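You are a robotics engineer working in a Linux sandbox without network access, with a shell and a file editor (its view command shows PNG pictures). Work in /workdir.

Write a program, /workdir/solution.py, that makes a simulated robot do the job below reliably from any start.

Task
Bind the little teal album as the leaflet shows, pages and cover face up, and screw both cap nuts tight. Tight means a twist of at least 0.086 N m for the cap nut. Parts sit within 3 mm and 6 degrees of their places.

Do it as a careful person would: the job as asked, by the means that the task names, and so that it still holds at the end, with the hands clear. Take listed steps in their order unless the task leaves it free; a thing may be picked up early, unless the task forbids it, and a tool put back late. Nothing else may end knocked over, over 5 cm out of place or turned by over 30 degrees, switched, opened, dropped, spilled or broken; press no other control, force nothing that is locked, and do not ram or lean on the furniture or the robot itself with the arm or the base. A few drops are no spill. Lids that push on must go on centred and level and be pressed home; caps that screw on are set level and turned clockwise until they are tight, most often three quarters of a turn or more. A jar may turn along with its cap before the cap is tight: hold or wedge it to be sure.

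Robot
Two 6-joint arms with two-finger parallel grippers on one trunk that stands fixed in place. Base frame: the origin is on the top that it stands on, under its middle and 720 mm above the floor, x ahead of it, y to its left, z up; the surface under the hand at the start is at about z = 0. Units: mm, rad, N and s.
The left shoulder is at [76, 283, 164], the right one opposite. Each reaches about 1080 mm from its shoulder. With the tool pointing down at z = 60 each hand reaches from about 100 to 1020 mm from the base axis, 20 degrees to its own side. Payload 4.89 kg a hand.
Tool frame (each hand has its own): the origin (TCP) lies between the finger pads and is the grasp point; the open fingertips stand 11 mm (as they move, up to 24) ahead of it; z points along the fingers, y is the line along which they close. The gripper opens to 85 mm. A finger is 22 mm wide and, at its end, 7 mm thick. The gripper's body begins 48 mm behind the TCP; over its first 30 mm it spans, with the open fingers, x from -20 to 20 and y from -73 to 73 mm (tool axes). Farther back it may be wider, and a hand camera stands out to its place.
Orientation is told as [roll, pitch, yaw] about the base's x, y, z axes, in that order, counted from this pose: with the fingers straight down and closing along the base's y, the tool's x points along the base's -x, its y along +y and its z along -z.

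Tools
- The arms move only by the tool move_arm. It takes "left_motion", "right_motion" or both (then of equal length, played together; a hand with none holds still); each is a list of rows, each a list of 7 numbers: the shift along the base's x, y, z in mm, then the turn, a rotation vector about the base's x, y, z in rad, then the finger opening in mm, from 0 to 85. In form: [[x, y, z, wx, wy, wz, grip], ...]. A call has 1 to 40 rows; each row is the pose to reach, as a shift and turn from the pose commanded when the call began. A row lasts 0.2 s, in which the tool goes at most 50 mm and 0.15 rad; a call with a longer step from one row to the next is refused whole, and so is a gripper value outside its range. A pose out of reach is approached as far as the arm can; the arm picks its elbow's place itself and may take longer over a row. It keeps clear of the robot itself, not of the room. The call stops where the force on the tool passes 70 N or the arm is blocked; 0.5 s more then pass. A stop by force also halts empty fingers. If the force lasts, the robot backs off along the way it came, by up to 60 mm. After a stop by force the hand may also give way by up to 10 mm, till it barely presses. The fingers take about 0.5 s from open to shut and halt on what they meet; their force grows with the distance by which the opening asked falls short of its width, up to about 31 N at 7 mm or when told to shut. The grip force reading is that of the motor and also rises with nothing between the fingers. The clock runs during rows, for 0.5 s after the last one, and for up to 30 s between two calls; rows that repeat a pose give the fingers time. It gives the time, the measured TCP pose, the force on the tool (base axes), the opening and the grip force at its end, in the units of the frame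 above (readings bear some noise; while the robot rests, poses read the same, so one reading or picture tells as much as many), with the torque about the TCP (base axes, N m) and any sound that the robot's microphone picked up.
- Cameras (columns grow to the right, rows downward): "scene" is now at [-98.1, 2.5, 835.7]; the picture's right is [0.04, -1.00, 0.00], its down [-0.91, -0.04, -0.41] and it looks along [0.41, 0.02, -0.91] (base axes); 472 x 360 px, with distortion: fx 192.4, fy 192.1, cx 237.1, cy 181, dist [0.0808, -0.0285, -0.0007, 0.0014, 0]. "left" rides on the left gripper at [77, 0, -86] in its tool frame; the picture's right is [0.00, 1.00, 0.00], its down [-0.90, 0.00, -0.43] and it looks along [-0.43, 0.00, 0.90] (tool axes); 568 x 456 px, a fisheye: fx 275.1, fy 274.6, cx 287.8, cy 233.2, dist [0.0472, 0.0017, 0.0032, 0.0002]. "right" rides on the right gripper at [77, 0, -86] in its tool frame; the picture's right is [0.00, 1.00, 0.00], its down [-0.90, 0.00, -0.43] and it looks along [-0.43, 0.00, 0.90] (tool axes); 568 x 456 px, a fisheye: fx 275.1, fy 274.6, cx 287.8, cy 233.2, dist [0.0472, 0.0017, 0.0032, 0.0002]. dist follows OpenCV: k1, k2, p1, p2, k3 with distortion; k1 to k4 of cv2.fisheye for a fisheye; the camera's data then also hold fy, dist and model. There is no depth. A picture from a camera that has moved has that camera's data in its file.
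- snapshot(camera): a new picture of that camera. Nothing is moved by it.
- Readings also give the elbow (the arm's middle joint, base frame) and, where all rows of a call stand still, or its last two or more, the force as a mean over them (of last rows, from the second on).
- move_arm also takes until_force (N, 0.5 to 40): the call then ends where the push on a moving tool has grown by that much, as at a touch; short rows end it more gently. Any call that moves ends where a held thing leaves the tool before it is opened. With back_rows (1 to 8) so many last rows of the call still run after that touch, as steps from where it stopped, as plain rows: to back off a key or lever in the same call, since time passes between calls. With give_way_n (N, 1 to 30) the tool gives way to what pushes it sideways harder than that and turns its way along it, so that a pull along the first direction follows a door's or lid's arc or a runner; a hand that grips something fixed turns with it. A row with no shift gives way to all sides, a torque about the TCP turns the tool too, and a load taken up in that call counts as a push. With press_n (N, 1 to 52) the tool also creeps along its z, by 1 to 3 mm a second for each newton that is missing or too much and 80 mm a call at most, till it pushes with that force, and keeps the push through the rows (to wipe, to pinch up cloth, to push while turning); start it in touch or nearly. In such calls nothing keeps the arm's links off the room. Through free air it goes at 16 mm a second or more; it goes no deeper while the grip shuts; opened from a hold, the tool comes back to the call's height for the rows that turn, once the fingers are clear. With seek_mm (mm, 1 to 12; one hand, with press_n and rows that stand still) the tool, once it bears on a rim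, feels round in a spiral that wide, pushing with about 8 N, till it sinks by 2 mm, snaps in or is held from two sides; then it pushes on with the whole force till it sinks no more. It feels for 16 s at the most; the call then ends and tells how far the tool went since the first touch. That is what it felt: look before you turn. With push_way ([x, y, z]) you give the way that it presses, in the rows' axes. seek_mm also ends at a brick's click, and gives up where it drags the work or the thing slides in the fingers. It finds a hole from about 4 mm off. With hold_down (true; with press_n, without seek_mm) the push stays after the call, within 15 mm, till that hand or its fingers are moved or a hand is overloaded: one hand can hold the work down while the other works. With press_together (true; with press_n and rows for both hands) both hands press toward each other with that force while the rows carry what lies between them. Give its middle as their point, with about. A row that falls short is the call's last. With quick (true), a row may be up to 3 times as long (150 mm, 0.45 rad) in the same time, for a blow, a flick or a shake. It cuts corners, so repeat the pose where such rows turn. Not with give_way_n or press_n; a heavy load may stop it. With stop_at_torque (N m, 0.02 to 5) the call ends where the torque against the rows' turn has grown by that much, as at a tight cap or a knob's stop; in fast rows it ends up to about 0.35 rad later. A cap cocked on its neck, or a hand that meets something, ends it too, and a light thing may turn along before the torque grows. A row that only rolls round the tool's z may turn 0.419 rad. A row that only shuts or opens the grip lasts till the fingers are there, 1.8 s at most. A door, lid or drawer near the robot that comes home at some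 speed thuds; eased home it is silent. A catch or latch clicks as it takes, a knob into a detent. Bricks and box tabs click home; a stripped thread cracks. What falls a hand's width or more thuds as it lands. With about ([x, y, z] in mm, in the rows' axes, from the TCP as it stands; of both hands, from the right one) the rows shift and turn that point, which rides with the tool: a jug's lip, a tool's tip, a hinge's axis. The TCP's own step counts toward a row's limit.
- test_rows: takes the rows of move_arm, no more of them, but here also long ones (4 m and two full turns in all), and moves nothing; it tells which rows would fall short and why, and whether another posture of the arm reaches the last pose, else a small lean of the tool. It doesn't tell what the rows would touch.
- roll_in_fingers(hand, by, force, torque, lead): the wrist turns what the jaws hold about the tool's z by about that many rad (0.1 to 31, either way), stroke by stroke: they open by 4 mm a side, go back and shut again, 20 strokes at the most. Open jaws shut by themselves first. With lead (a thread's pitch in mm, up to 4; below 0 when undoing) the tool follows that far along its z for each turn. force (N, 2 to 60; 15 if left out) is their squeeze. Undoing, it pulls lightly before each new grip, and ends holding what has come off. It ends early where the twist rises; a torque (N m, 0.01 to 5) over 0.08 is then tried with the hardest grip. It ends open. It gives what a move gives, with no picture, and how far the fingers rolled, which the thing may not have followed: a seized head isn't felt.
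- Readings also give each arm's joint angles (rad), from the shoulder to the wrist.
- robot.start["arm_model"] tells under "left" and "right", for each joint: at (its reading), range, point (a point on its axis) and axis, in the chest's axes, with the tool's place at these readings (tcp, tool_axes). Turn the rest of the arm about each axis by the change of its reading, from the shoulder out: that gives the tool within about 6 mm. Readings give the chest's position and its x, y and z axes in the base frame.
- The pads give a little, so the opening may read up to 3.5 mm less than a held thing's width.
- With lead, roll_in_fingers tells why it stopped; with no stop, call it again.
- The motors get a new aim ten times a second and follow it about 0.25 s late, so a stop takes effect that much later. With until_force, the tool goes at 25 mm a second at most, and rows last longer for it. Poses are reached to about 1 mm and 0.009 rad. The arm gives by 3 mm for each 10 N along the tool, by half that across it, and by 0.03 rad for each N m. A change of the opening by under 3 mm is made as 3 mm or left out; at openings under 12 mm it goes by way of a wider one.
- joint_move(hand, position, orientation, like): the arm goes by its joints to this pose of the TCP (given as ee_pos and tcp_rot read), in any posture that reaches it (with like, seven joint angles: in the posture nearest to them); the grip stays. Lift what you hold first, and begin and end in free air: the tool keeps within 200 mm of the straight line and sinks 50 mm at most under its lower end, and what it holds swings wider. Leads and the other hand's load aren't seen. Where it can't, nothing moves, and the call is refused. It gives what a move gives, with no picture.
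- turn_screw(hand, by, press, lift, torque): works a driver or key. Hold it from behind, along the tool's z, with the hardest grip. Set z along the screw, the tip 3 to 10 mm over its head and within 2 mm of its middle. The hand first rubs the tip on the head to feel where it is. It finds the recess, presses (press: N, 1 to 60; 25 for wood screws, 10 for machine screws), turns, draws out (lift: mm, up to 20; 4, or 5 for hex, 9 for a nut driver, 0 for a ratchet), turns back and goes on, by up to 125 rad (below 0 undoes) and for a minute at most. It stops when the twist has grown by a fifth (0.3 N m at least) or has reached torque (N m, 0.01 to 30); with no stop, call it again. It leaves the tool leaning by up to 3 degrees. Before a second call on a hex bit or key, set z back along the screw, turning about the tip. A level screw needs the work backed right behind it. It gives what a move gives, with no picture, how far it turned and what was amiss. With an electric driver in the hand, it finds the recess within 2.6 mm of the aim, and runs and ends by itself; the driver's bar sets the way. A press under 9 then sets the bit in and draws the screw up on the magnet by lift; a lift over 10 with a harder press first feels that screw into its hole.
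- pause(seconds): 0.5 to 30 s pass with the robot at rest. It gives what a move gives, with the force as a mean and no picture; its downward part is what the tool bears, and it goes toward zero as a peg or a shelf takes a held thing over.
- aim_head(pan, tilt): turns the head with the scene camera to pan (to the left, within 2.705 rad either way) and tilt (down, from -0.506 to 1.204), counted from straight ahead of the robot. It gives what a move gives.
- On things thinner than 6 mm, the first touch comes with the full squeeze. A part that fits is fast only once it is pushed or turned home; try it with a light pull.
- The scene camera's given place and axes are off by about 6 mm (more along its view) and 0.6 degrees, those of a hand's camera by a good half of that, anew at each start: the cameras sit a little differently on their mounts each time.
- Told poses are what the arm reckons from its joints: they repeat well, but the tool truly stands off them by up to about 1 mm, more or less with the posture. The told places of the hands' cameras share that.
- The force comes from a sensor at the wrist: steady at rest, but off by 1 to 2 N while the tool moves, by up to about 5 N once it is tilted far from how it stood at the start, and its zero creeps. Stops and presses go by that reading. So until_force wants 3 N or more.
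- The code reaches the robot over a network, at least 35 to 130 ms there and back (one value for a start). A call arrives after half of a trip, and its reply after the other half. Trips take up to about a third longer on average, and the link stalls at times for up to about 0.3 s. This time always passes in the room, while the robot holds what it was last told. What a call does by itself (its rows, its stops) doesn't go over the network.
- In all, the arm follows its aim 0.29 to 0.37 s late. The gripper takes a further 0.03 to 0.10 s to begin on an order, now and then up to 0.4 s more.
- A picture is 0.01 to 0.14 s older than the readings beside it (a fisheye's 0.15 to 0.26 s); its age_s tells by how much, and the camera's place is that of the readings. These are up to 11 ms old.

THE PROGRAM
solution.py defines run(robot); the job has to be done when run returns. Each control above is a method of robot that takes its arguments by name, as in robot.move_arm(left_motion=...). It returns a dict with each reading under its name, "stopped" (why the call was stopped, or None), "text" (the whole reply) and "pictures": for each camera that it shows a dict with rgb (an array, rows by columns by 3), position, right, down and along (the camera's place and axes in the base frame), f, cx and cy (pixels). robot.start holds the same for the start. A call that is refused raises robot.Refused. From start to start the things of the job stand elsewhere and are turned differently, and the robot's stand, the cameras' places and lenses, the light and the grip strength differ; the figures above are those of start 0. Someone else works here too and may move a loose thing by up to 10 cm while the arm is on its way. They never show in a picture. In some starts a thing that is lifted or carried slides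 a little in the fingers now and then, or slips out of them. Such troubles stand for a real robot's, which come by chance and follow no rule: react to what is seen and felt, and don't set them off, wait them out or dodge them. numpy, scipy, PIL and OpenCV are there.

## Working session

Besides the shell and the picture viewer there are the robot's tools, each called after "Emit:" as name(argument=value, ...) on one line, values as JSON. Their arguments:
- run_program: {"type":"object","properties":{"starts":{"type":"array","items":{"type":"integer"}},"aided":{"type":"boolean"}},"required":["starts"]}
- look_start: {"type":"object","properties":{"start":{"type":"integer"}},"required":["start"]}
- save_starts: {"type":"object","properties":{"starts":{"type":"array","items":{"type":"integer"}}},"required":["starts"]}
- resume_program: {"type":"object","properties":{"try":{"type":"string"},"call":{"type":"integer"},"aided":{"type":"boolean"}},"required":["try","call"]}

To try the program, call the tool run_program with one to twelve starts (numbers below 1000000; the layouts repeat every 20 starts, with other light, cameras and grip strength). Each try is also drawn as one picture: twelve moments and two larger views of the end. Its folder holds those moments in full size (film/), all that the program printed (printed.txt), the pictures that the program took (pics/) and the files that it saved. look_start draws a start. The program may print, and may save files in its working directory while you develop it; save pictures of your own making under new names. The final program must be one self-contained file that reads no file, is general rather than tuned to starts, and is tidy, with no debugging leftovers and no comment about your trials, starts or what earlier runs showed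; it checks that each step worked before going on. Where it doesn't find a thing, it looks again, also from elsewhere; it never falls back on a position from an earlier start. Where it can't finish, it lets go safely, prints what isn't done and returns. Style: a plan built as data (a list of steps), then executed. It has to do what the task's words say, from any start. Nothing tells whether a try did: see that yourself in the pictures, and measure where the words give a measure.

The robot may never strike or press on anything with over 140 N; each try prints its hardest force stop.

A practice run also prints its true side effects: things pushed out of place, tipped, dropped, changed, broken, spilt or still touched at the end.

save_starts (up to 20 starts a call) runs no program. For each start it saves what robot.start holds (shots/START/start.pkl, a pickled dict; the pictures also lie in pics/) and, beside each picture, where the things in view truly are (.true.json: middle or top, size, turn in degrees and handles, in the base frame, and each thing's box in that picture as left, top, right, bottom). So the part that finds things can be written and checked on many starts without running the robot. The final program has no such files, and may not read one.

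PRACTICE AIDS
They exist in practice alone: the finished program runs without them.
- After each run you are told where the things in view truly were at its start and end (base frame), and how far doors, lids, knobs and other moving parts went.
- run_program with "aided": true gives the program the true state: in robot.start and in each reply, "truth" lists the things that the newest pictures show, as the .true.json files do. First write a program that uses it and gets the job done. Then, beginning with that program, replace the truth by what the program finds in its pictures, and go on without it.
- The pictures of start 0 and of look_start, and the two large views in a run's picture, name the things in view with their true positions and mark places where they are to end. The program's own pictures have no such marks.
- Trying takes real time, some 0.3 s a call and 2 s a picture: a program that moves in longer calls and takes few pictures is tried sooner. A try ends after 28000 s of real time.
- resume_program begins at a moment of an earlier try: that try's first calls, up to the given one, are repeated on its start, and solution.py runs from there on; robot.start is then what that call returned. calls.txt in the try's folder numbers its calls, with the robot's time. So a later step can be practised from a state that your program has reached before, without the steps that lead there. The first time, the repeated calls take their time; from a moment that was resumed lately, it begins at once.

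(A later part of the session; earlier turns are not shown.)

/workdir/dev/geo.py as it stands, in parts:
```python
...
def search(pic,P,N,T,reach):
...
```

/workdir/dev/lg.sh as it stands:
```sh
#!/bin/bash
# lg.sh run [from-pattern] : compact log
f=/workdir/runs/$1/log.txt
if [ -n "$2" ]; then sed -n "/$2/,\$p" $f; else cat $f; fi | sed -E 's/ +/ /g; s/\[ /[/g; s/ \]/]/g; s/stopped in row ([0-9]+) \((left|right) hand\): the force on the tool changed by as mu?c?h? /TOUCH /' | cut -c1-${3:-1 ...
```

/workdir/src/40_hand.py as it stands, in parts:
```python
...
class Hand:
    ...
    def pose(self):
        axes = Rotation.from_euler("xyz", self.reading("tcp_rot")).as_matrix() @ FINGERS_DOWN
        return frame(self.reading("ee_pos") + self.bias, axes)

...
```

Emit:
run_program(starts=[19,4,7,8,9,12,13,14,16,17,10,6], aided=true)

```text
start 19: the program ran to its end; ended at 802 s after 284 calls; force stops 0; side effects: none; picture: runs/028_start19/film.png
truly, at the start (base frame, mm): yellow album page middle [404.0, -160.0, 16.0], turned -105.0 degrees; spacer strip middle [304.0, 158.0, 13.0], turned -116.0 degrees; pink album page middle [393.0, 299.0, 16.0], turned 102.0 degrees; spacer strip middle [444.0, -366.0, 8.0], turned -176.0 degrees; cream album page middle [374.0, 55.0, 17.0], turned 92.0 degrees; front cover middle [290.0, -395.0, 18.0], turned -88.0 degrees; cap nut middle [316.0, -196.0, 12.0], turned 135.0 degrees; cap nut middle [213.0, -267.0, 9.0], turned -146.0 degrees; quilt square middle [818.0, -382.0, 160.0], its own corners [[973.0, -210.0, 160.0], [669.0, -228.0, 163.0], [674.0, -534.0, 161.0], [977.0, -518.0, 167.0]], 100% lying open; album leaflet middle [570.0, -65.0, 133.0], turned -90.0 degrees; iron heat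 dial middle [820.0, 45.0, 238.0], turned to 0.0 degrees (shut 0.0, open 270.0); ironing board middle [820.0, -350.0, -281.0], turned -90.0 degrees; iron middle [820.0, 60.0, 235.0], turned -90.0 degrees; album project board middle [340.0, -65.0, 8.0], turned -90.0 degrees; back cover middle [300.0, -65.0, 20.0], turned -90.0 degrees
truly, at the end (base frame, mm): yellow album page middle [301.0, -66.0, 11.0], turned -90.0 degrees; pink album page middle [301.0, -66.0, 17.0], turned -90.0 degrees; cream album page middle [301.0, -65.0, 20.0], turned -90.0 degrees; front cover middle [301.0, -66.0, 23.0], turned -90.0 degrees; cap nut middle [320.0, -26.0, 30.0], turned 118.0 degrees; cap nut middle [143.0, -299.0, 6.0], turned -142.0 degrees; back cover middle [301.0, -66.0, 20.0], turned -90.0 degrees; album project board middle [340.0, -65.0, 8.0], turned -90.0 degrees; album leaflet middle [570.0, -65.0, 133.0], turned -90.0 degrees
truly, parts that move: iron heat dial turns from 0 (shut) to 270 (open) degrees: 0 at the start, 0 to 0 on the way, 0 at the end
Stopped: the right hand was stopped: fell short. Not done: screw the second cap nut tight

start 4: the program ran to its end; ended at 768 s after 240 calls; force stops 0; side effects: none; picture: runs/028_start4/film.png
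truly, at the start (base frame, mm): yellow album page middle [340.0, -224.0, 14.0], turned 118.0 degrees; spacer strip middle [214.0, -25.0, 6.0], turned 73.0 degrees; pink album page middle [356.0, 285.0, 15.0], turned 41.0 degrees; spacer strip middle [285.0, -262.0, 8.0], turned 107.0 degrees; cream album page middle [350.0, 115.0, 13.0], turned 71.0 degrees; front cover middle [290.0, -395.0, 18.0], turned -88.0 degrees; cap nut middle [248.0, -237.0, 12.0], turned -42.0 degrees; cap nut middle [222.0, -163.0, 12.0], turned 87.0 degrees; iron heat dial middle [820.0, 45.0, 238.0], turned to 0.0 degrees (shut 0.0, open 270.0); quilt square middle [818.0, -382.0, 160.0], its own corners [[973.0, -210.0, 160.0], [669.0, -228.0, 163.0], [674.0, -534.0, 161.0], [977.0, -518.0, 167.0]], 100% lying open; iron middle [820.0, 60.0, 235.0], turned -90.0 degrees; album leaflet middle [570.0, -65.0, 133.0], turned -90.0 degrees; ironing board middle [820.0, -350.0, -281.0], turned -90.0 degrees
truly, at the end (base frame, mm): yellow album page middle [300.0, -66.0, 11.0], turned -90.0 degrees; pink album page middle [300.0, -65.0, 17.0], turned -90.0 degrees; cream album page middle [299.0, -65.0, 20.0], turned -90.0 degrees; front cover middle [300.0, -65.0, 23.0], turned -90.0 degrees; cap nut middle [319.0, -26.0, 30.0], turned -58.0 degrees; cap nut middle [320.0, -106.0, 30.0], turned 45.0 degrees
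truly, parts that move: iron heat dial turns from 0 (shut) to 270 (open) degrees: 0 at the start, 0 to 0 on the way, 0 at the end
The album is bound.

start 7: the program ran to its end; ended at 611 s after 246 calls; force stops 0; side effects: none; picture: runs/028_start7/film.png
truly, at the start (base frame, mm): yellow album page middle [372.0, -252.0, 18.0], turned 48.0 degrees; spacer strip middle [218.0, 126.0, 7.0], turned 26.0 degrees; pink album page middle [451.0, 314.0, 12.0], turned 2.0 degrees; spacer strip middle [430.0, -382.0, 8.0], turned 107.0 degrees; cream album page middle [384.0, 134.0, 13.0], turned 175.0 degrees; front cover middle [290.0, -395.0, 18.0], turned -88.0 degrees; cap nut middle [224.0, 46.0, 12.0], turned 38.0 degrees; cap nut middle [211.0, -224.0, 6.0], turned -56.0 degrees; album leaflet middle [570.0, -65.0, 133.0], turned -90.0 degrees; quilt square middle [818.0, -382.0, 160.0], its own corners [[973.0, -210.0, 160.0], [669.0, -228.0, 163.0], [674.0, -534.0, 161.0], [977.0, -518.0, 167.0]], 100% lying open; ironing board middle [820.0, -350.0, -281.0], turned -90.0 degrees; iron heat dial middle [820.0, 45.0, 238.0], turned to 0.0 degrees (shut 0.0, open 270.0); iron middle [820.0, 60.0, 235.0], turned -90.0 degrees; album project board middle [340.0, -65.0, 8.0], turned -90.0 degrees; back cover middle [300.0, -65.0, 20.0], turned -90.0 degrees
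truly, at the end (base frame, mm): yellow album page middle [300.0, -65.0, 11.0], turned -89.0 degrees; pink album page middle [300.0, -65.0, 17.0], turned -89.0 degrees; cream album page middle [300.0, -65.0, 20.0], turned -89.0 degrees; front cover middle [300.0, -65.0, 23.0], turned -89.0 degrees; cap nut middle [320.0, -25.0, 30.0], turned -11.0 degrees; cap nut middle [211.0, -224.0, 6.0], turned -56.0 degrees
truly, parts that move: iron heat dial turns from 0 (shut) to 270 (open) degrees: 0 at the start, 0 to 0 on the way, 0 at the end
Stopped: there is no room to grasp the cap nut. Not done: screw the second cap nut tight

start 8: the program ran to its end; ended at 2459 s after 357 calls; force stops 0; side effects: none; picture: runs/028_start8/film.png
truly, at the start (base frame, mm): yellow album page middle [350.0, -283.0, 16.0], turned 132.0 degrees; spacer strip middle [314.0, 141.0, 8.0], turned 95.0 degrees; pink album page middle [446.0, 335.0, 13.0], turned -31.0 degrees; spacer strip middle [318.0, -472.0, 18.0], turned 82.0 degrees; cream album page middle [395.0, 105.0, 17.0], turned -91.0 degrees; front cover middle [290.0, -395.0, 18.0], turned -88.0 degrees; cap nut middle [469.0, -310.0, 9.0], turned 80.0 degrees; cap nut middle [419.0, -378.0, 12.0], turned 61.0 degrees; quilt square middle [818.0, -382.0, 160.0], its own corners [[973.0, -210.0, 160.0], [669.0, -228.0, 163.0], [674.0, -534.0, 161.0], [977.0, -518.0, 167.0]], 100% lying open; ironing board middle [820.0, -350.0, -281.0], turned -90.0 degrees; album leaflet middle [570.0, -65.0, 133.0], turned -90.0 degrees; iron heat dial middle [820.0, 45.0, 238.0], turned to 0.0 degrees (shut 0.0, open 270.0); iron middle [820.0, 60.0, 235.0], turned -90.0 degrees; album project board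 middle [340.0, -65.0, 8.0], turned -90.0 degrees; back cover middle [300.0, -65.0, 20.0], turned -90.0 degrees
truly, at the end (base frame, mm): yellow album page middle [301.0, -66.0, 12.0], turned -90.0 degrees; pink album page middle [301.0, -66.0, 17.0], turned -90.0 degrees; cream album page middle [300.0, -66.0, 20.0], turned -90.0 degrees; front cover middle [301.0, -66.0, 23.0], turned -90.0 degrees; cap nut middle [469.0, -310.0, 6.0], turned 79.0 degrees; cap nut middle [320.0, -26.0, 30.0], turned 28.0 degrees
truly, parts that move: iron heat dial turns from 0 (shut) to 270 (open) degrees: 0 at the start, 0 to 0 on the way, 0 at the end
Stopped: the cap nut does not come tight. Not done: screw the first cap nut tight; screw the second cap nut tight

start 9: the program ran to its end; ended at 832 s after 251 calls; force stops 0; side effects: none; picture: runs/028_start9/film.png
truly, at the start (base frame, mm): yellow album page middle [386.0, -163.0, 15.0], turned -9.0 degrees; spacer strip middle [439.0, 363.0, 12.0], turned -66.0 degrees; pink album page middle [229.0, 201.0, 9.0], turned 107.0 degrees; spacer strip middle [266.0, -99.0, 8.0], turned 146.0 degrees; cream album page middle [395.0, 205.0, 17.0], turned -91.0 degrees; front cover middle [290.0, -295.0, 18.0], turned -88.0 degrees; cap nut middle [238.0, -114.0, 12.0], turned -167.0 degrees; cap nut middle [230.0, 25.0, 12.0], turned -139.0 degrees; album leaflet middle [570.0, 35.0, 133.0], turned -90.0 degrees; quilt square middle [818.0, -282.0, 160.0], its own corners [[973.0, -110.0, 160.0], [669.0, -128.0, 163.0], [674.0, -434.0, 161.0], [977.0, -418.0, 167.0]], 100% lying open; ironing board middle [820.0, -250.0, -281.0], turned -90.0 degrees; iron heat dial middle [820.0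, 145.0, 238.0], turned to 0.0 degrees (shut 0.0, open 270.0); iron middle [820.0, 160.0, 235.0], turned -90.0 degrees; album project board middle [340.0, 35.0, 8.0], turned -90.0 degrees; back cover middle [300.0, 35.0, 20.0], turned -90.0 degrees
truly, at the end (base frame, mm): yellow album page middle [300.0, 36.0, 11.0], turned -90.0 degrees; pink album page middle [300.0, 35.0, 17.0], turned -89.0 degrees; cream album page middle [300.0, 35.0, 20.0], turned -90.0 degrees; front cover middle [300.0, 35.0, 23.0], turned -90.0 degrees; cap nut middle [320.0, -5.0, 30.0], turned 154.0 degrees; cap nut middle [320.0, 75.0, 30.0], turned -177.0 degrees
truly, parts that move: iron heat dial turns from 0 (shut) to 270 (open) degrees: 0 at the start, 0 to 0 on the way, 0 at the end
The album is bound.

start 12: the program ran to its end; ended at 1680 s after 263 calls; force stops 0; side effects: none; picture: runs/028_start12/film.png
truly, at the start (base frame, mm): yellow album page middle [417.0, -188.0, 19.0], turned -97.0 degrees; spacer strip middle [219.0, 133.0, 7.0], turned -82.0 degrees; pink album page middle [436.0, 240.0, 14.0], turned -134.0 degrees; spacer strip middle [371.0, -482.0, 8.0], turned 7.0 degrees; cream album page middle [391.0, 46.0, 16.0], turned -90.0 degrees; front cover middle [290.0, -395.0, 18.0], turned -88.0 degrees; cap nut middle [325.0, 80.0, 12.0], turned 2.0 degrees; cap nut middle [247.0, -40.0, 12.0], turned 107.0 degrees; album leaflet middle [570.0, -65.0, 133.0], turned -90.0 degrees; quilt square middle [818.0, -382.0, 160.0], its own corners [[973.0, -210.0, 160.0], [669.0, -228.0, 163.0], [674.0, -534.0, 161.0], [977.0, -518.0, 167.0]], 100% lying open; ironing board middle [820.0, -350.0, -281.0], turned -90.0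 degrees; iron heat dial middle [820.0, 45.0, 238.0], turned to 0.0 degrees (shut 0.0, open 270.0); iron middle [820.0, 60.0, 235.0], turned -90.0 degrees; album project board middle [340.0, -65.0, 8.0], turned -90.0 degrees; back cover middle [300.0, -65.0, 20.0], turned -90.0 degrees
truly, at the end (base frame, mm): yellow album page middle [301.0, -65.0, 12.0], turned -91.0 degrees; pink album page middle [301.0, -64.0, 17.0], turned -91.0 degrees; front cover middle [300.0, -65.0, 23.0], turned -91.0 degrees; cap nut middle [320.0, -25.0, 30.0], turned -88.0 degrees; cap nut middle [247.0, -40.0, 12.0], turned 107.0 degrees
truly, parts that move: iron heat dial turns from 0 (shut) to 270 (open) degrees: 0 at the start, 0 to 0 on the way, 0 at the end
Stopped: the left hand could not turn the cap nut: it turns too hard, or the strokes slip, at about 0.16 N m. Not done: screw the first cap nut tight; screw the second cap nut tight

start 13: the program ran to its end; ended at 886 s after 305 calls; force stops 0; side effects: none; picture: runs/028_start13/film.png
truly, at the start (base frame, mm): yellow album page middle [375.0, -196.0, 17.0], turned -162.0 degrees; spacer strip middle [375.0, 297.0, 15.0], turned 81.0 degrees; pink album page middle [208.0, 149.0, 8.0], turned 45.0 degrees; spacer strip middle [433.0, -435.0, 8.0], turned 89.0 degrees; cream album page middle [403.0, 27.0, 15.0], turned 113.0 degrees; front cover middle [290.0, -395.0, 18.0], turned -88.0 degrees; cap nut middle [223.0, -46.0, 12.0], turned 52.0 degrees; cap nut middle [226.0, -299.0, 12.0], turned 55.0 degrees; album leaflet middle [570.0, -65.0, 133.0], turned -90.0 degrees; quilt square middle [818.0, -382.0, 160.0], its own corners [[973.0, -210.0, 160.0], [669.0, -227.0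, 163.0], [674.0, -534.0, 161.0], [977.0, -518.0, 167.0]], 100% lying open; iron heat dial middle [820.0, 45.0, 238.0], turned to 0.0 degrees (shut 0.0, open 270.0); iron middle [820.0, 60.0, 235.0], turned -90.0 degrees; ironing board middle [820.0, -350.0, -281.0], turned -90.0 degrees; album project board middle [340.0, -65.0, 8.0], turned -90.0 degrees; back cover middle [300.0, -65.0, 20.0], turned -90.0 degrees
truly, at the end (base frame, mm): yellow album page middle [300.0, -66.0, 12.0], turned -90.0 degrees; pink album page middle [300.0, -65.0, 17.0], turned -89.0 degrees; spacer strip middle [319.0, -65.0, 18.0], turned -89.0 degrees; cream album page middle [300.0, -66.0, 20.0], turned -89.0 degrees; front cover middle [299.0, -66.0, 23.0], turned -89.0 degrees; cap nut middle [319.0, -25.0, 30.0], turned -4.0 degrees; cap nut middle [320.0, -105.0, 30.0], turned -82.0 degrees
truly, parts that move: iron heat dial turns from 0 (shut) to 270 (open) degrees: 0 at the start, 0 to 0 on the way, 0 at the end
The album is bound.

start 14: the program ran to its end; ended at 874 s after 277 calls; force stops 0; side effects: none; picture: runs/028_start14/film.png
truly, at the start (base frame, mm): yellow album page middle [386.0, -287.0, 19.0], turned -93.0 degrees; spacer strip middle [394.0, 194.0, 18.0], turned 127.0 degrees; pink album page middle [393.0, 373.0, 9.0], turned 23.0 degrees; spacer strip middle [240.0, -237.0, 8.0], turned 2.0 degrees; cream album page middle [395.0, -6.0, 13.0], turned 67.0 degrees; front cover middle [290.0, -395.0, 18.0], turned -88.0 degrees; cap nut middle [222.0, -78.0, 12.0], turned 135.0 degrees; cap nut middle [466.0, -460.0, 9.0], turned -56.0 degrees; iron heat dial middle [820.0, 45.0, 238.0], turned to 0.0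 degrees (shut 0.0, open 270.0); quilt square middle [818.0, -382.0, 160.0], its own corners [[973.0, -210.0, 160.0], [669.0, -227.0, 163.0], [674.0, -534.0, 161.0], [977.0, -518.0, 167.0]], 100% lying open; album leaflet middle [570.0, -65.0, 133.0], turned -90.0 degrees; iron middle [820.0, 60.0, 235.0], turned -90.0 degrees; ironing board middle [820.0, -350.0, -281.0], turned -90.0 degrees; album project board middle [340.0, -65.0, 8.0], turned -90.0 degrees; back cover middle [300.0, -65.0, 20.0], turned -90.0 degrees
truly, at the end (base frame, mm): yellow album page middle [300.0, -66.0, 11.0], turned -89.0 degrees; pink album page middle [300.0, -65.0, 17.0], turned -90.0 degrees; spacer strip middle [320.0, -65.0, 18.0], turned 90.0 degrees; cream album page middle [300.0, -65.0, 20.0], turned -89.0 degrees; front cover middle [299.0, -66.0, 23.0], turned -90.0 degrees; cap nut middle [320.0, -25.0, 30.0], turned 97.0 degrees; cap nut middle [320.0, -105.0, 30.0], turned -89.0 degrees
truly, parts that move: iron heat dial turns from 0 (shut) to 270 (open) degrees: 0 at the start, 0 to 0 on the way, 0 at the end
The album is bound.

start 16: the program ran to its end; ended at 863 s after 277 calls; force stops 0; side effects: none; picture: runs/028_start16/film.png
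truly, at the start (base frame, mm): yellow album page middle [347.0, -206.0, 16.0], turned 91.0 degrees; spacer strip middle [284.0, 141.0, 8.0], turned -76.0 degrees; pink album page middle [385.0, 389.0, 14.0], turned 128.0 degrees; spacer strip middle [411.0, -418.0, 7.0], turned 8.0 degrees; cream album page middle [345.0, 155.0, 17.0], turned -91.0 degrees; front cover middle [240.0, -345.0, 18.0], turned -88.0 degrees; cap nut middle [310.0, -303.0, 12.0], turned 173.0 degrees; cap nut middle [302.0, -345.0, 12.0], turned 111.0 degrees; iron heat dial middle [770.0, 95.0, 238.0], turned to 0.0 degrees (shut 0.0, open 270.0); album leaflet middle [529.0, 57.0, 133.0], turned -90.0 degrees; iron middle [770.0, 110.0, 235.0], turned -90.0 degrees; quilt square middle [768.0, -332.0, 160.0], its own corners [[923.0, -160.0, 160.0], [619.0, -178.0, 163.0], [624.0, -484.0, 161.0], [927.0, -468.0, 167.0]], 100% lying open; ironing board middle [770.0, -300.0, -281.0], turned -90.0 degrees; album project board middle [290.0, -15.0, 8.0], turned -90.0 degrees; back cover middle [250.0, -15.0, 20.0], turned -90.0 degrees
truly, at the end (base frame, mm): yellow album page middle [250.0, -16.0, 12.0], turned -90.0 degrees; pink album page middle [250.0, -16.0, 17.0], turned -90.0 degrees; cream album page middle [250.0, -16.0, 20.0], turned -90.0 degrees; front cover middle [249.0, -16.0, 23.0], turned -90.0 degrees; cap nut middle [269.0, 25.0, 30.0], turned -171.0 degrees; cap nut middle [270.0, -55.0, 30.0], turned 120.0 degrees
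truly, parts that move: iron heat dial turns from 0 (shut) to 270 (open) degrees: 0 at the start, 0 to 0 on the way, 0 at the end
The album is bound.

start 17: the program ran to its end; ended at 386 s after 188 calls; force stops 0; side effects: none; picture: runs/028_start17/film.png
truly, at the start (base frame, mm): yellow album page middle [362.0, -238.0, 14.0], turned -29.0 degrees; spacer strip middle [409.0, 178.0, 8.0], turned 4.0 degrees; pink album page middle [426.0, 256.0, 15.0], turned 28.0 degrees; spacer strip middle [326.0, -436.0, 19.0], turned -118.0 degrees; cream album page middle [343.0, 91.0, 12.0], turned 63.0 degrees; front cover middle [290.0, -395.0, 18.0], turned -88.0 degrees; cap nut middle [228.0, 26.0, 12.0], turned -76.0 degrees; cap nut middle [213.0, -139.0, 9.0], turned -54.0 degrees; album leaflet middle [570.0, -65.0, 133.0], turned -90.0 degrees; quilt square middle [818.0, -382.0, 160.0], its own corners [[973.0, -210.0, 160.0], [669.0, -228.0, 163.0], [674.0, -534.0, 161.0], [977.0, -518.0, 167.0]], 100% lying open; ironing board middle [820.0, -350.0, -281.0], turned -90.0 degrees; iron heat dial middle [820.0, 45.0, 238.0], turned to 0.0 degrees (shut 0.0, open 270.0); iron middle [820.0, 60.0, 235.0], turned -90.0 degrees; album project board middle [340.0, -65.0, 8.0], turned -90.0 degrees; back cover middle [300.0, -65.0, 20.0], turned -90.0 degrees
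truly, at the end (base frame, mm): yellow album page middle [300.0, -65.0, 12.0], turned -90.0 degrees; spacer strip middle [319.0, -65.0, 16.0], turned -90.0 degrees; pink album page middle [427.0, 256.0, 15.0], turned 28.0 degrees; spacer strip middle [319.0, -65.0, 13.0], turned 90.0 degrees; cream album page middle [343.0, 91.0, 12.0], turned 63.0 degrees; front cover middle [289.0, -395.0, 18.0], turned -88.0 degrees; cap nut middle [228.0, 26.0, 12.0], turned -76.0 degrees; cap nut middle [213.0, -139.0, 9.0], turned -54.0 degrees
truly, parts that move: iron heat dial turns from 0 (shut) to 270 (open) degrees: 0 at the start, 0 to 0 on the way, 0 at the end
Stopped: the spacer strip does not lie down on the stack. Not done: thread the spacer strip onto the posts; thread the pink page onto the posts; thread the spacer strip onto the posts; thread the cream page onto the posts; thread the front cover onto the posts; screw the first cap nut tight; screw the second cap nut tight

start 10: the program ran to its end; ended at 374 s after 192 calls; force stops 0; side effects: none; picture: runs/028_start10/film.png
truly, at the start (base frame, mm): yellow album page middle [340.0, -255.0, 9.0], turned 53.0 degrees; spacer strip middle [210.0, 41.0, 7.0], turned 5.0 degrees; pink album page middle [461.0, 312.0, 8.0], turned 23.0 degrees; spacer strip middle [399.0, -451.0, 17.0], turned -166.0 degrees; cream album page middle [395.0, 105.0, 17.0], turned -91.0 degrees; front cover middle [290.0, -395.0, 18.0], turned -88.0 degrees; cap nut middle [213.0, -165.0, 9.0], turned 152.0 degrees; cap nut middle [397.0, -501.0, 12.0], turned 139.0 degrees; album leaflet middle [570.0, -65.0, 133.0], turned -90.0 degrees; iron heat dial middle [820.0, 45.0, 238.0], turned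 to 0.0 degrees (shut 0.0, open 270.0); iron middle [820.0, 60.0, 235.0], turned -90.0 degrees; quilt square middle [818.0, -382.0, 160.0], its own corners [[973.0, -210.0, 160.0], [669.0, -227.0, 163.0], [674.0, -534.0, 161.0], [977.0, -518.0, 167.0]], 100% lying open; album project board middle [340.0, -65.0, 8.0], turned -90.0 degrees; back cover middle [300.0, -65.0, 20.0], turned -90.0 degrees; ironing board middle [820.0, -350.0, -281.0], turned -90.0 degrees
truly, at the end (base frame, mm): yellow album page middle [300.0, -65.0, 12.0], turned -90.0 degrees; pink album page middle [300.0, -65.0, 17.0], turned -90.0 degrees; spacer strip middle [320.0, -65.0, 18.0], turned -90.0 degrees; cream album page middle [308.0, -55.0, 30.0], turned -91.0 degrees; front cover middle [290.0, -395.0, 18.0], turned -88.0 degrees; cap nut middle [213.0, -165.0, 9.0], turned 152.0 degrees; cap nut middle [397.0, -501.0, 12.0], turned 139.0 degrees
truly, parts that move: iron heat dial turns from 0 (shut) to 270 (open) degrees: 0 at the start, 0 to 0 on the way, 0 at the end
Stopped: there is no room to grasp the cream page. Not done: thread the cream page onto the posts; thread the front cover onto the posts; screw the first cap nut tight; screw the second cap nut tight

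start 6: the program ran to its end; ended at 809 s after 264 calls; force stops 0; side effects: none; picture: runs/028_start6/film.png
truly, at the start (base frame, mm): yellow album page middle [395.0, -235.0, 19.0], turned -92.0 degrees; spacer strip middle [404.0, 357.0, 13.0], turned -97.0 degrees; pink album page middle [464.0, 214.0, 11.0], turned -178.0 degrees; spacer strip middle [270.0, -235.0, 8.0], turned 163.0 degrees; cream album page middle [375.0, 98.0, 17.0], turned 101.0 degrees; front cover middle [290.0, -395.0, 18.0], turned -88.0 degrees; cap nut middle [291.0, 115.0, 12.0], turned 30.0 degrees; cap nut middle [395.0, -371.0, 12.0], turned -81.0 degrees; iron heat dial middle [820.0, 45.0, 238.0], turned to 0.0 degrees (shut 0.0, open 270.0); iron middle [820.0, 60.0, 235.0], turned -90.0 degrees; album leaflet middle [570.0, -65.0, 133.0], turned -90.0 degrees; quilt square middle [818.0, -382.0, 160.0], its own corners [[973.0, -210.0, 160.0], [669.0, -228.0, 163.0], [674.0, -534.0, 161.0], [977.0, -518.0, 167.0]], 100% lying open; ironing board middle [820.0, -350.0, -281.0], turned -90.0 degrees; album project board middle [340.0, -65.0, 8.0], turned -90.0 degrees
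truly, at the end (base frame, mm): yellow album page middle [300.0, -66.0, 12.0], turned -90.0 degrees; pink album page middle [300.0, -66.0, 17.0], turned -89.0 degrees; front cover middle [299.0, -66.0, 23.0], turned -90.0 degrees; cap nut middle [319.0, -26.0, 30.0], turned -31.0 degrees; cap nut middle [320.0, -106.0, 30.0], turned -25.0 degrees
truly, parts that move: iron heat dial turns from 0 (shut) to 270 (open) degrees: 0 at the start, 0 to 0 on the way, 0 at the end
The album is bound.
```

```bash
cd /workdir; cat > dev/sm.sh <<'E'
#!/bin/bash
# sm.sh NNN : summary of a batch
for r in /workdir/runs/$1_*; do echo "== $(basename $r) $(grep -c '' $r/log.txt) lines; $(tail -1 $r/printed.txt | cut -c1-60)"; grep -E "MISHAP|Traceback|Error|in the way|drag|\] nut \[" $r/log.txt | sed -E 's/ +/ /g; s/; the commanded pose.*//; s/was stopped: stopped in//; s/hd -?0.00 lean \[[^]]*\]//; s/([0-9]\.[0-9]{2})[0-9]+/\1/g' | cut -c1-130; done
E
chmod +x dev/sm.sh; dev/sm.sh 028
```

```text
== 028_start10 134 lines; Stopped: there is no room to grasp the cream page. Not done:
[16] MISHAP the fingers did not take hold of the yellow page
[35] MISHAP the spacer strip does not lie down on the stack
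[54] MISHAP the left hand  row 6 (left hand): the held thing left the tool
[58] MISHAP the left hand  row 10 (left hand): the held thing left the tool
[60] MISHAP there is no room to grasp the cream page
[61] MISHAP there is no room to grasp the cream page
[62] MISHAP there is no room to grasp the cream page
[63] MISHAP there is no room to grasp the cream page
== 028_start12 166 lines; Stopped: the left hand could not turn the cap nut: it turns 
[69] MISHAP the left hand could not turn the cap nut: it turns too hard, or the strokes slip, at about 0.16 N m
[69] MISHAP the left hand could not turn the cap nut: it turns too hard, or the strokes slip, at about 0.15 N m
[69] MISHAP the left hand could not turn the cap nut: it turns too hard, or the strokes slip, at about 0.16 N m
[69] MISHAP the cap nut does not come tight
[69] MISHAP the left hand could not turn the cap nut: it turns too hard, or the strokes slip, at about 0.16 N m
[69] MISHAP the left hand could not turn the cap nut: it turns too hard, or the strokes slip, at about 0.16 N m
== 028_start13 207 lines; The album is bound.
[26] MISHAP the left hand  row 9 (left hand): the held thing left the tool
[86] nut [320.07 -25.59 36.46]  0.79 counted 0.0 seen 0.26
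[89] MISHAP the fingers met something above the cap nut
[93] MISHAP the cap nut has to be stood level first
[103] nut [ 319.9 -105.72 37.45]  0.83 counted 0.90 seen 1.24
== 028_start14 185 lines; The album is bound.
[74] nut [318.85 -25.43 35.9 ]  0.83 counted 0.10 seen 0.40
[78] MISHAP the cap nut has to be stood level first
[89] nut [ 319.6 -104.97 35.98]  0.8 counted 0.37 seen 0.47
== 028_start16 175 lines; The album is bound.
[24] MISHAP the spacer strip has moved
[83] nut [269.66 25.4 36.71]  0.89 counted 0.0 seen 0.30
[93] nut [269.87 -55.3 36.79]  0.72 counted 0.0 seen 0.39
== 028_start17 122 lines; Stopped: the spacer strip does not lie down on the stack. No
[17] MISHAP the right hand  row 8 (right hand): the held thing left the tool
[21] MISHAP the yellow page sits askew in the fingers
[32] MISHAP the right hand  row 17 (right hand): the held thing left the tool
[43] MISHAP the spacer strip slipped out of the fingers
[56] MISHAP the spacer strip does not lie down on the stack
[57] MISHAP the spacer strip does not lie down on the stack
[58] MISHAP the spacer strip does not lie down on the stack
[59] MISHAP the spacer strip does not lie down on the stack
== 028_start19 202 lines; Stopped: the right hand was stopped: fell short. Not done: s
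[44] MISHAP the spacer strip sits askew in the fingers
[76] MISHAP the right hand could not turn the cap nut: it turns too hard, or the strokes slip, at about 0.16 N m
[78] nut [320.1 -26.09 35.98]  0.82 counted 0.19 seen 0.08
[81] MISHAP the cap nut has moved
[83] MISHAP the right hand was stopped: fell short
[85] MISHAP the right hand was stopped: fell short
[87] MISHAP the right hand was stopped: fell short
[89] MISHAP the right hand was stopped: fell short
[91] MISHAP the right hand was stopped: fell short
[91] MISHAP the right hand was stopped: fell short
[91] MISHAP the right hand was stopped: fell short
[91] MISHAP the right hand was stopped: fell short
[91] MISHAP the right hand was stopped: fell short
[91] MISHAP the right hand was stopped: fell short
[91] MISHAP the right hand was stopped: fell short
== 028_start4 157 lines; The album is bound.
[69] nut [320.48 -24.5 36.4 ]  0.75 counted 0.0 seen 0.30
[79] nut [ 320.07 -105.22 37.07]  0.9 counted 0.05 seen 0.96
== 028_start6 175 lines; The album is bound.
[78] nut [319.83 -24.38 35.71]  0.89 counted 0.0 seen 0.10
[88] nut [ 319.33 -105.38 36.12]  0.68 counted 0.0 seen 0.11
== 028_start7 166 lines; Stopped: there is no room to grasp the cap nut. Not done: sc
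[75] nut [320.09 -25.55 36.73]  0.74 counted 0.24 seen 0.63
[77] MISHAP there is no room to grasp the cap nut
[79] MISHAP there is no room to grasp the cap nut
[81] MISHAP there is no room to grasp the cap nut
[83] MISHAP there is no room to grasp the cap nut
[85] MISHAP there is no room to grasp the cap nut
[87] MISHAP there is no room to grasp the cap nut
== 028_start8 199 lines; Stopped: the cap nut does not come tight. Not done: screw th
[72] MISHAP the cap nut does not come tight
[72] MISHAP the cap nut does not come tight
[72] MISHAP the cap nut does not come tight
[72] MISHAP the cap nut does not come tight
[72] MISHAP the cap nut does not come tight
[72] MISHAP the cap nut does not come tight
== 028_start9 166 lines; The album is bound.
[72] nut [319.18 74.93 37.24]  0.8 counted 0.41 seen 1.03
[82] nut [319.52 -4.83 37. ]  0.73 counted 0.0 seen 0.79
```

```bash
cd /workdir && for s in 8 12 19 13 9; do echo == $s; dev/lg.sh 028_start$s "first cap" 150 | grep -E "roll|gripped" | sed 's/the twist at the wrist rose to the torque asked for/TORQUE/' | head -11; done
```

```text
== 8
[65] gripped opening 17.5 force 21.0 [-0.3, 0.0, 0.7] short 0.54
[72] roll 13.003 6 [319.28 -25.86 55.] hd -164.70 lean [-0.6 0.4] 
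[72] roll 13.003 6 [318.38 -25.96 52.] hd -164.99 lean [0.8 -0.3] 
[72] roll 12.322 8 TORQUE [320.08 -25.26 50.5] hd -179.48 lean [-0.4 -0.] 
[72] roll 13.003 7 [319.78 -26.16 49.8] hd -169.00 lean [-0.2 0.2] 
[72] roll 5.899 5 TORQUE [319.58 -25.86 50.1] hd -117.89 lean [0.2 0.] 
[72] roll 2.775 6 TORQUE [319.98 -26.06 50.4] hd 168.71 lean [0. 0.2] 
[72] roll 5.917 7 TORQUE [319.88 -25.56 50.1] hd -168.48 lean [-0.3 -0.7] 
[72] roll 0.559 2 TORQUE [319.78 -26.06 50.9] hd -124.19 lean [-0.2 0.1] 
[72] roll 5.812 7 TORQUE [320.28 -25.36 50.3] hd -159.60 lean [0.3 -0.5] 
[72] roll 0.628 2 TORQUE [319.28 -25.66 50.7] hd -126.49 lean [-0.1 -0.4] 
== 12
[64] gripped opening 17.8 force 22.0 [-0.5, 0.1, 1.0] short 0.23
[69] roll 13.003 6 [319.8 -25.59 53.3] hd 110.73 lean [-0.2 -0.4] 
[69] roll 13.003 6 [321.2 -26.09 54.3] hd 110.21 lean [-0.3 0.5] 
[69] roll 13.003 6 [320.6 -25.39 50.5] hd 110.79 lean [-0.4 -0.] 
[69] roll 5.061 4 it turns too hard, or the strokes slip, at about 0.16 N m [320.5 -26.19 49.9] hd -14.53 lean [0. 0.4] 
[69] roll 2.758 4 it turns too hard, or the strokes slip, at about 0.15 N m [320.8 -25.19 50.5] hd 117.89 lean [0.1 0.1] 
[69] roll 12.305 9 TORQUE [320.8 -25.79 48.5] hd 110.79 lean [-0.7 -0.] 
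[69] roll 4.555 4 it turns too hard, or the strokes slip, at about 0.16 N m [321.2 -25.59 50.1] hd 15.22 lean [-0.1 0.4] 
[69] roll 10.14 7 [321. -25.59 49.2] hd 94.00 lean [-0.6 -0.2] 
[69] roll 11.24 10 [321.4 -25.49 48.9] hd 30.11 lean [0.4 -0.5] 
[69] roll 13.003 9 [320.8 -25.49 48.9] hd 110.50 lean [-0.9 -0.1] 
== 19
[71] gripped opening 17.6 force 17.5 [0.5, 0.6, 0.5] short 0.03
[76] roll 13.003 6 [319.76 -26.14 55.4] hd -164.19 lean [0.3 -0.4] 
[76] roll 13.003 6 [319.46 -25.44 53.9] hd -164.99 lean [0.2 -0.5] 
[76] roll 12.043 7 it turns too hard, or the strokes slip, at about 0.16 N m [320.16 -25.84 50.] hd -128.09 lean [-0.1 0.2] 
[76] roll 0.89 2 TORQUE [319.66 -26.04 52.9] hd 163.50 lean [0.2 0.2] 
[76] roll 3.299 5 TORQUE [320.76 -25.74 52.9] hd -155.71 lean [0.3 -0.] 
[76] roll 6.789 8 [319.86 -26.04 52.4] hd 147.28 lean [-0.2 -0.5] 
[76] roll 3.491 4 TORQUE [319.66 -26.24 51.3] hd -167.80 lean [-0.2 -0.3] 
[76] roll 0.471 2 TORQUE [320.06 -26.24 51.6] hd -169.17 lean [-0.1 -0.2] 
== 13
[79] gripped opening 17.6 force 23.3 [-0.4, -0.4, 0.9] short 0.43
[84] roll 13.003 6 [320.8 -25.66 54.9] hd -164.19 lean [-0. -0.3] 
[84] roll 13.003 6 [320.4 -24.86 51.8] hd -164.76 lean [0.9 -0.2] 
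[84] roll 12.06 7 TORQUE [320.4 -24.96 51.6] hd -133.99 lean [0.6 0.3] 
[84] roll 0.017 2 TORQUE [320.1 -26.06 51.3] hd -147.51 lean [0.2 -0.] 
[92] gripped opening 17.6 force 23.0 [-0.8, -0.9, 0.9] short 0.18
[96] gripped opening 18.0 force 23.3 [-0.3, -0.6, 0.1] short -0.05
[101] roll 13.003 6 [321.1 -106.06 54.8] hd -173.18 lean [-0.6 -0.3] 
[101] roll 13.003 6 [319.7 -105.86 53.1] hd -173.18 lean [0.1 0.] 
[101] roll 12.287 7 TORQUE [320.5 -105.56 51.6] hd -164.01 lean [-0.6 0.2] 
[101] roll 0.105 2 TORQUE [320.8 -105.26 52.3] hd -162.12 lean [-0.1 0.1] 
== 9
[64] gripped opening 17.9 force 16.7 [-0.2, 0.1, 1.5] short -0.26
[70] roll 13.003 6 [320.53 74.13 54.1] hd -156.62 lean [0.3 -0.2] 
[70] roll 13.003 6 [319.93 74.43 52.9] hd -156.28 lean [0.7 0.2] 
[70] roll 12.147 7 TORQUE [320.03 74.53 51.7] hd -127.29 lean [-0.4 -0.] 
[70] roll 0.227 2 TORQUE [320.13 74.63 52.] hd -144.02 lean [0.3 0.] 
[75] gripped opening 17.6 force 16.9 [-0.5, -0.2, 1.6] short 0.04
[80] roll 13.003 6 [320.83 -6.07 54.4] hd -162.98 lean [-0.5 -0.5] 
[80] roll 13.003 6 [319.63 -5.87 53.3] hd -162.30 lean [0.7 -0.3] 
[80] roll 12.06 7 TORQUE [319.93 -5.67 51.9] hd -126.49 lean [-0. 0.7] 
[80] roll 0.611 2 TORQUE [319.93 -5.87 51.9] hd -117.89 lean [0.2 0.] 
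[80] roll 0.541 2 TORQUE [319.83 -5.17 51.6] hd -130.73 lean [0.2 -0.] 
```

```bash
cd /workdir && dev/lg.sh 028_start17 "" 150 | sed -n '/^\[29\]/,$p' | grep -vE "feel None|line up" | head -56; python3 dev/pv.py 028_start17 0.75 4 42 43 44 45 47 48 55 56
```

```text
(no output)
```

View /workdir/m.png

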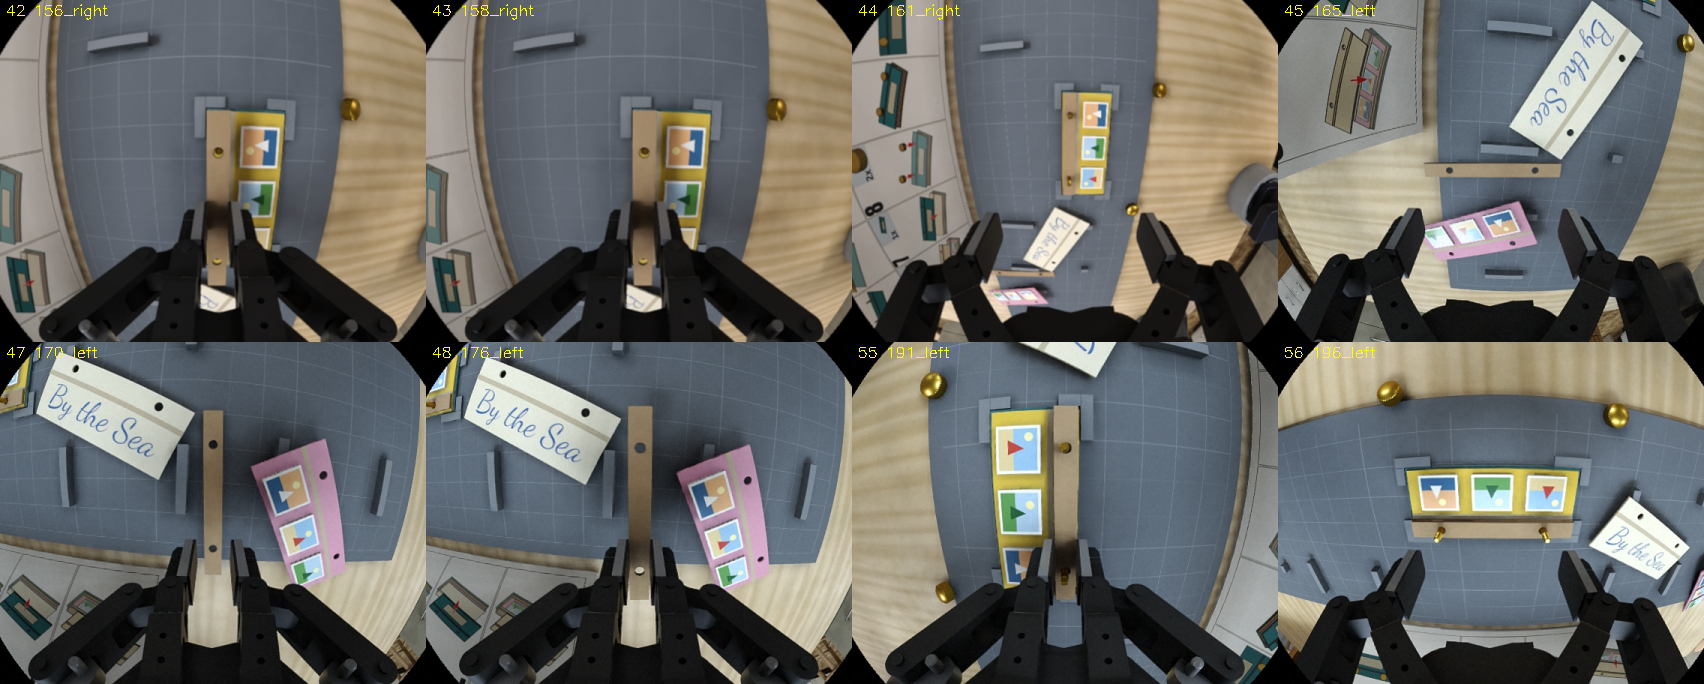

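```bash
cd /workdir && dev/lg.sh 028_start17 "" 160 | sed -n '/=====.*spacer/,$p' | grep -vE "feel None|line up" | head -40; echo; dev/lg.sh 028_start10 "cream page onto" 160 | grep -vE "feel None|line up" | head -30
```

```text
[28] ===== thread the spacer strip onto the posts
 <cp 3 t=187.5>
[30] inspect spacer strip [327.32 -436.47 20.73] hd -117.88 lean [-1. 16.3] 0.98
[30] grasp [331.67 -439.38 42.14] hd 59.93 lean [7.1 11.7] open 22.0 grounded False cost 0.51
[31] last look [327.59 -436.69 21.58] hd -117.97 lean [-0.1 16.] 0.87
[31] gripped opening 14.0 force 19.0 [-0.1, -0.5, -0.3] short 0.35
[32] in hand [-0.55 0.03 -22.41] hd -0.31 lean [0.2 -9.] 0.82 was [-0.39 0. -22.27] hd -0.16 lean [0.2 -9.1] opening 14.0
[32] MISHAP the right hand was stopped: stopped in row 17 (right hand): the held thing left the tool; the commanded pose is now the measured one
 <cp 4 t=213.7>
[33] found spacer strip [322.04 -275.8 11.19] hd 154.66 lean [2. 0.4] 1.0
[35] inspect spacer strip [322.28 -275.77 9.5] hd 154.92 lean [-0. -0.] 0.99
[35] grasp [325.79 -277.41 32.04] hd 154.92 lean [3.9 8.3] open 22.0 grounded True cost 0.74
[36] last look [322.18 -276.22 9.74] hd 154.75 lean [0.2 0.4] 1.0
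[36] feel TOUCH [325.8 -278.14 31.7] hd 155.02 lean [3.9 8.4] [0.3, -0.5, 0.3]
[36] gripped opening 14.0 force 19.8 [0.2, -0.6, 0.0] short -0.29
[37] in hand [-0.48 0.1 -22.17] hd 179.50 lean [0. -9.5] 0.92 was [-0.48 0. -22.88] hd -179.74 lean [0. -9.3] opening 14.0
[38] in hand [-0.68 -0.02 -21.86] hd 179.59 lean [0. -9.6] 0.83 was [-0.48 0.1 -22.17] hd 179.50 lean [0. -9.5] opening 14.0
[39] in hand [-0.58 -0.19 -21.6] hd 179.75 lean [0. -9.6] 0.78 was [-0.68 -0.02 -21.86] hd 179.59 lean [0. -9.6] opening 14.0
[40] in hand [-0.74 -0.02 -21.5] hd 179.62 lean [0. -9.6] 0.83 was [-0.58 -0.19 -21.6] hd 179.75 lean [0. -9.6] opening 14.0
[41] in hand [-0.91 -0.05 -21.38] hd 179.59 lean [0. -9.6] 0.73 was [-0.74 -0.02 -21.5] hd 179.62 lean [0. -9.6] opening 14.0
[42] in hand [-0.78 -0.07 -21.39] hd 179.58 lean [0. -9.6] 0.82 was [-0.91 -0.05 -21.38] hd 179.59 lean [0. -9.6] opening 14.0
[43] in hand [-0.75 -0.07 -21.42] hd 179.60 lean [0. -9.6] 0.83 was [-0.78 -0.07 -21.39] hd 179.58 lean [0. -9.6] opening 14.0
[43] feel TOUCH [321.9 -60.94 46.5] hd -89.36 lean [-9.7 -0.3] [3.6, 0.2, 0.4]
[43] MISHAP the spacer strip slipped out of the fingers
 <cp 5 t=257.4>
[44] found spacer strip [319.91 -65.61 15.28] hd -90.21 lean [1.5 30.6] 0.72
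[46] inspect spacer strip [408.46 177.3 9.5] hd 3.60 lean [0. -0.] 0.95
[46] grasp [437.29 179.11 32.05] hd -176.40 lean [-0.6 9.1] open 22.0 grounded True cost 1.03
[47] last look [408.33 177.37 9.87] hd 3.54 lean [-0.3 -0.1] 1.0
[47] feel TOUCH [437.56 179.35 32.] hd -176.39 lean [-0.4 9.2] [0.6, 0.3, 0.8]
[47] gripped opening 14.0 force 19.2 [0.7, -0.2, 0.2] short 0.01
[48] in hand [-25.42 0.2 -26.] hd -0.18 lean [-0.5 -9.6] 0.91 was [-25.24 0. -27.04] hd -0.03 lean [-0.2 -9.1] opening 14.0
[49] in hand [-25.43 0.3 -25.94] hd -0.09 lean [-0.5 -9.6] 0.69 was [-25.42 0.2 -26.] hd -0.18 lean [-0.5 -9.6] opening 14.0
[50] in hand [-25.41 0.38 -25.91] hd -0.18 lean [-0.5 -9.6] 0.68 was [-25.43 0.3 -25.94] hd -0.09 lean [-0.5 -9.6] opening 14.0
[51] in hand [-25.41 0.29 -25.93] hd -0.11 lean [-0.5 -9.6] 0.74 was [-25.41 0.38 -25.91] hd -0.18 lean [-0.5 -9.6] opening 14.0
[52] in hand [-25.4 0.27 -25.91] hd -0.05 lean [-0.5 -9.6] 0.72 was [-25.41 0.29 -25.93] hd -0.11 lean [-0.5 -9.6] opening 14.0
[53] in hand [-25.38 0.28 -25.93] hd -0.10 lean [-0.5 -9.6] 0.7 was [-25.4 0.27 -25.91] hd -0.05 lean [-0.5 -9.6] opening 14.0
[54] in hand [-25.38 0.27 -25.93] hd -0.03 lean [-0.5 -9.6] 0.73 was [-25.38 0.28 -25.93] hd -0.10 lean [-0.5 -9.6] opening 14.0
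[55] in hand [-25.48 0.26 -25.83] hd -0.04 lean [-0.5 -9.5] 0.62 was [-25.38 0.27 -25.93] hd -0.03 lean [-0.5 -9.6] opening 14.0
[55] lowered [319.55 -65.7 20.25] hd -90.14 lean [-0.1 0.1] holes [-40.22 20.4 10.69 39.78 20.32 10.8]

[52] ===== thread the cream page onto the posts
 <cp 6 t=304.5>
[53] inspect cream page [394.71 105.22 18.37] hd -91.07 lean [-0.5 0.3] 0.98
[53] grasp [394.78 105.37 33.68] hd 88.93 lean [-0.5 0.3] open 64.0 grounded False cost 0.05
[54] last look [394.67 104.83 18.14] hd -91.09 lean [-0.4 -0.1] 1.0
[54] gripped opening 55.5 force 20.2 [0.0, 0.4, 0.3] short 0.6
[54] MISHAP the left hand was stopped: stopped in row 6 (left hand): the held thing left the tool; the commanded pose is now the measured one
 <cp 7 t=323.9>
[55] found cream page [398.59 105.24 18.91] hd -92.47 lean [-0.3 0.9] 0.95
[56] inspect cream page [398.51 105.47 18.68] hd -92.45 lean [-0.6 0.1] 0.96
[56] grasp [398.53 105.62 33.99] hd 87.55 lean [-0.6 0.1] open 64.0 grounded False cost 0.05
[57] last look [398.54 105.15 18.25] hd -92.45 lean [-0.5 -0.5] 1.0
[57] gripped opening 55.5 force 20.0 [0.2, 0.4, 0.2] short -0.02
[58] in hand [0.52 0.01 -15.29] hd -0.03 lean [-0.1 0.] 0.98 was [0.48 0. -15.19] hd -0.04 lean [0. 0.1] opening 55.5
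[58] MISHAP the left hand was stopped: stopped in row 10 (left hand): the held thing left the tool; the commanded pose is now the measured one
 <cp 8 t=342.6>
[59] found cream page [307.32 -55.22 31.96] hd -90.95 lean [-0.4 -21.2] 0.93
[60] inspect cream page [307.14 -55.09 32.2] hd -90.95 lean [-0.1 -21.4] 0.96
[60] MISHAP there is no room to grasp the cream page
 <cp 9 t=350.0>
[61] inspect cream page [307.12 -55.01 32.09] hd -90.93 lean [-0.2 -21.4] 0.95
[61] MISHAP there is no room to grasp the cream page
 <cp 10 t=355.8>
[62] inspect cream page [307.15 -55.03 32.] hd -90.94 lean [-0.3 -21.3] 0.96
[62] MISHAP there is no room to grasp the cream page
 <cp 11 t=361.7>
[63] inspect cream page [307.13 -55.01 32.09] hd -90.94 lean [-0.2 -21.4] 0.94
[63] MISHAP there is no room to grasp the cream page
 <cp 12 t=367.9>
```

```bash
cd /workdir && dev/lg.sh 028_start17 "" 260 | grep -E "^\[(39|4[0-3])\] (line|feel)|jig"; grep -E "^(15[0-9]|12[0-9]) " runs/028_start17/calls.txt | head -30; python3 - <<'E'
import re,glob
import numpy as np
# line-up statistics
n=[];last=[]
for f in glob.glob('/workdir/runs/02[78]_*/log.txt'):
    c=0;m=None
    for l in open(f):
        if 'line up' in l:
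            c+=1; v=np.array(re.search(r'line up \[(.*?)\]',l).group(1).split(),float).reshape(-1,3); m=np.linalg.norm(v[:,:2],axis=1).max()
        elif '] feel' in l and c: n.append(c); last.append(m); c=0
print(np.bincount(n), np.round(np.sort(last)[::-1][:25],2))
E
```

```text
[10] jig right [300.45 -65.19 9.2] hd -90.00 lean [0. 0.] 0.94 [-0.72 -2.73 -2.42]
[14] jig left [299.19 -65.89 9.5] hd -90.09 lean [-0. -0.] 0.84 [1.5 -0.36 -3.23]
[39] line up [0.45 -0.29 -0.3 0.45 -0.29 0.3] nudge [0. 0. 0.]
[40] line up [-0.59 0.14 -0.15 -0.39 0.14 0.48] nudge [0.27 -0.17 0.]
[41] line up [0.82 0.23 -0.63 0.37 0.23 -0.71] nudge [-0.03 -0.09 0.]
[42] line up [-0.07 -0.22 0.19 -0.51 -0.23 0.1] nudge [0.33 0.05 0.]
[43] line up [-0.16 -0.25 0.12 -0.63 -0.25 0.02] nudge [0.16 -0.09 0.]
[43] feel TOUCH [321.9 -60.94 46.5] hd -89.36 lean [-9.7 -0.3] [3.6, 0.2, 0.4]
120 243.9 s snapshot
121 245.8 s move_arm
122 245.9 s snapshot
123 247.5 s move_arm
124 247.6 s snapshot
125 249.3 s move_arm
126 249.4 s snapshot
127 251.4 s move_arm
128 251.6 s snapshot
129 253.3 s move_arm
150 295.1 s snapshot
151 297.4 s move_arm
152 297.5 s snapshot
153 299.8 s move_arm
154 299.9 s snapshot
155 302.3 s move_arm
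156 302.4 s snapshot
157 304.6 s move_arm
158 304.7 s snapshot
159 310.1 s move_arm
[ 0 75 23 12  5 11] [0.9  0.68 0.66 0.58 0.57 0.56 0.5  0.49 0.49 0.49 0.49 0.49 0.49 0.49
 0.49 0.49 0.49 0.48 0.48 0.48 0.48 0.47 0.47 0.47 0.47]
```

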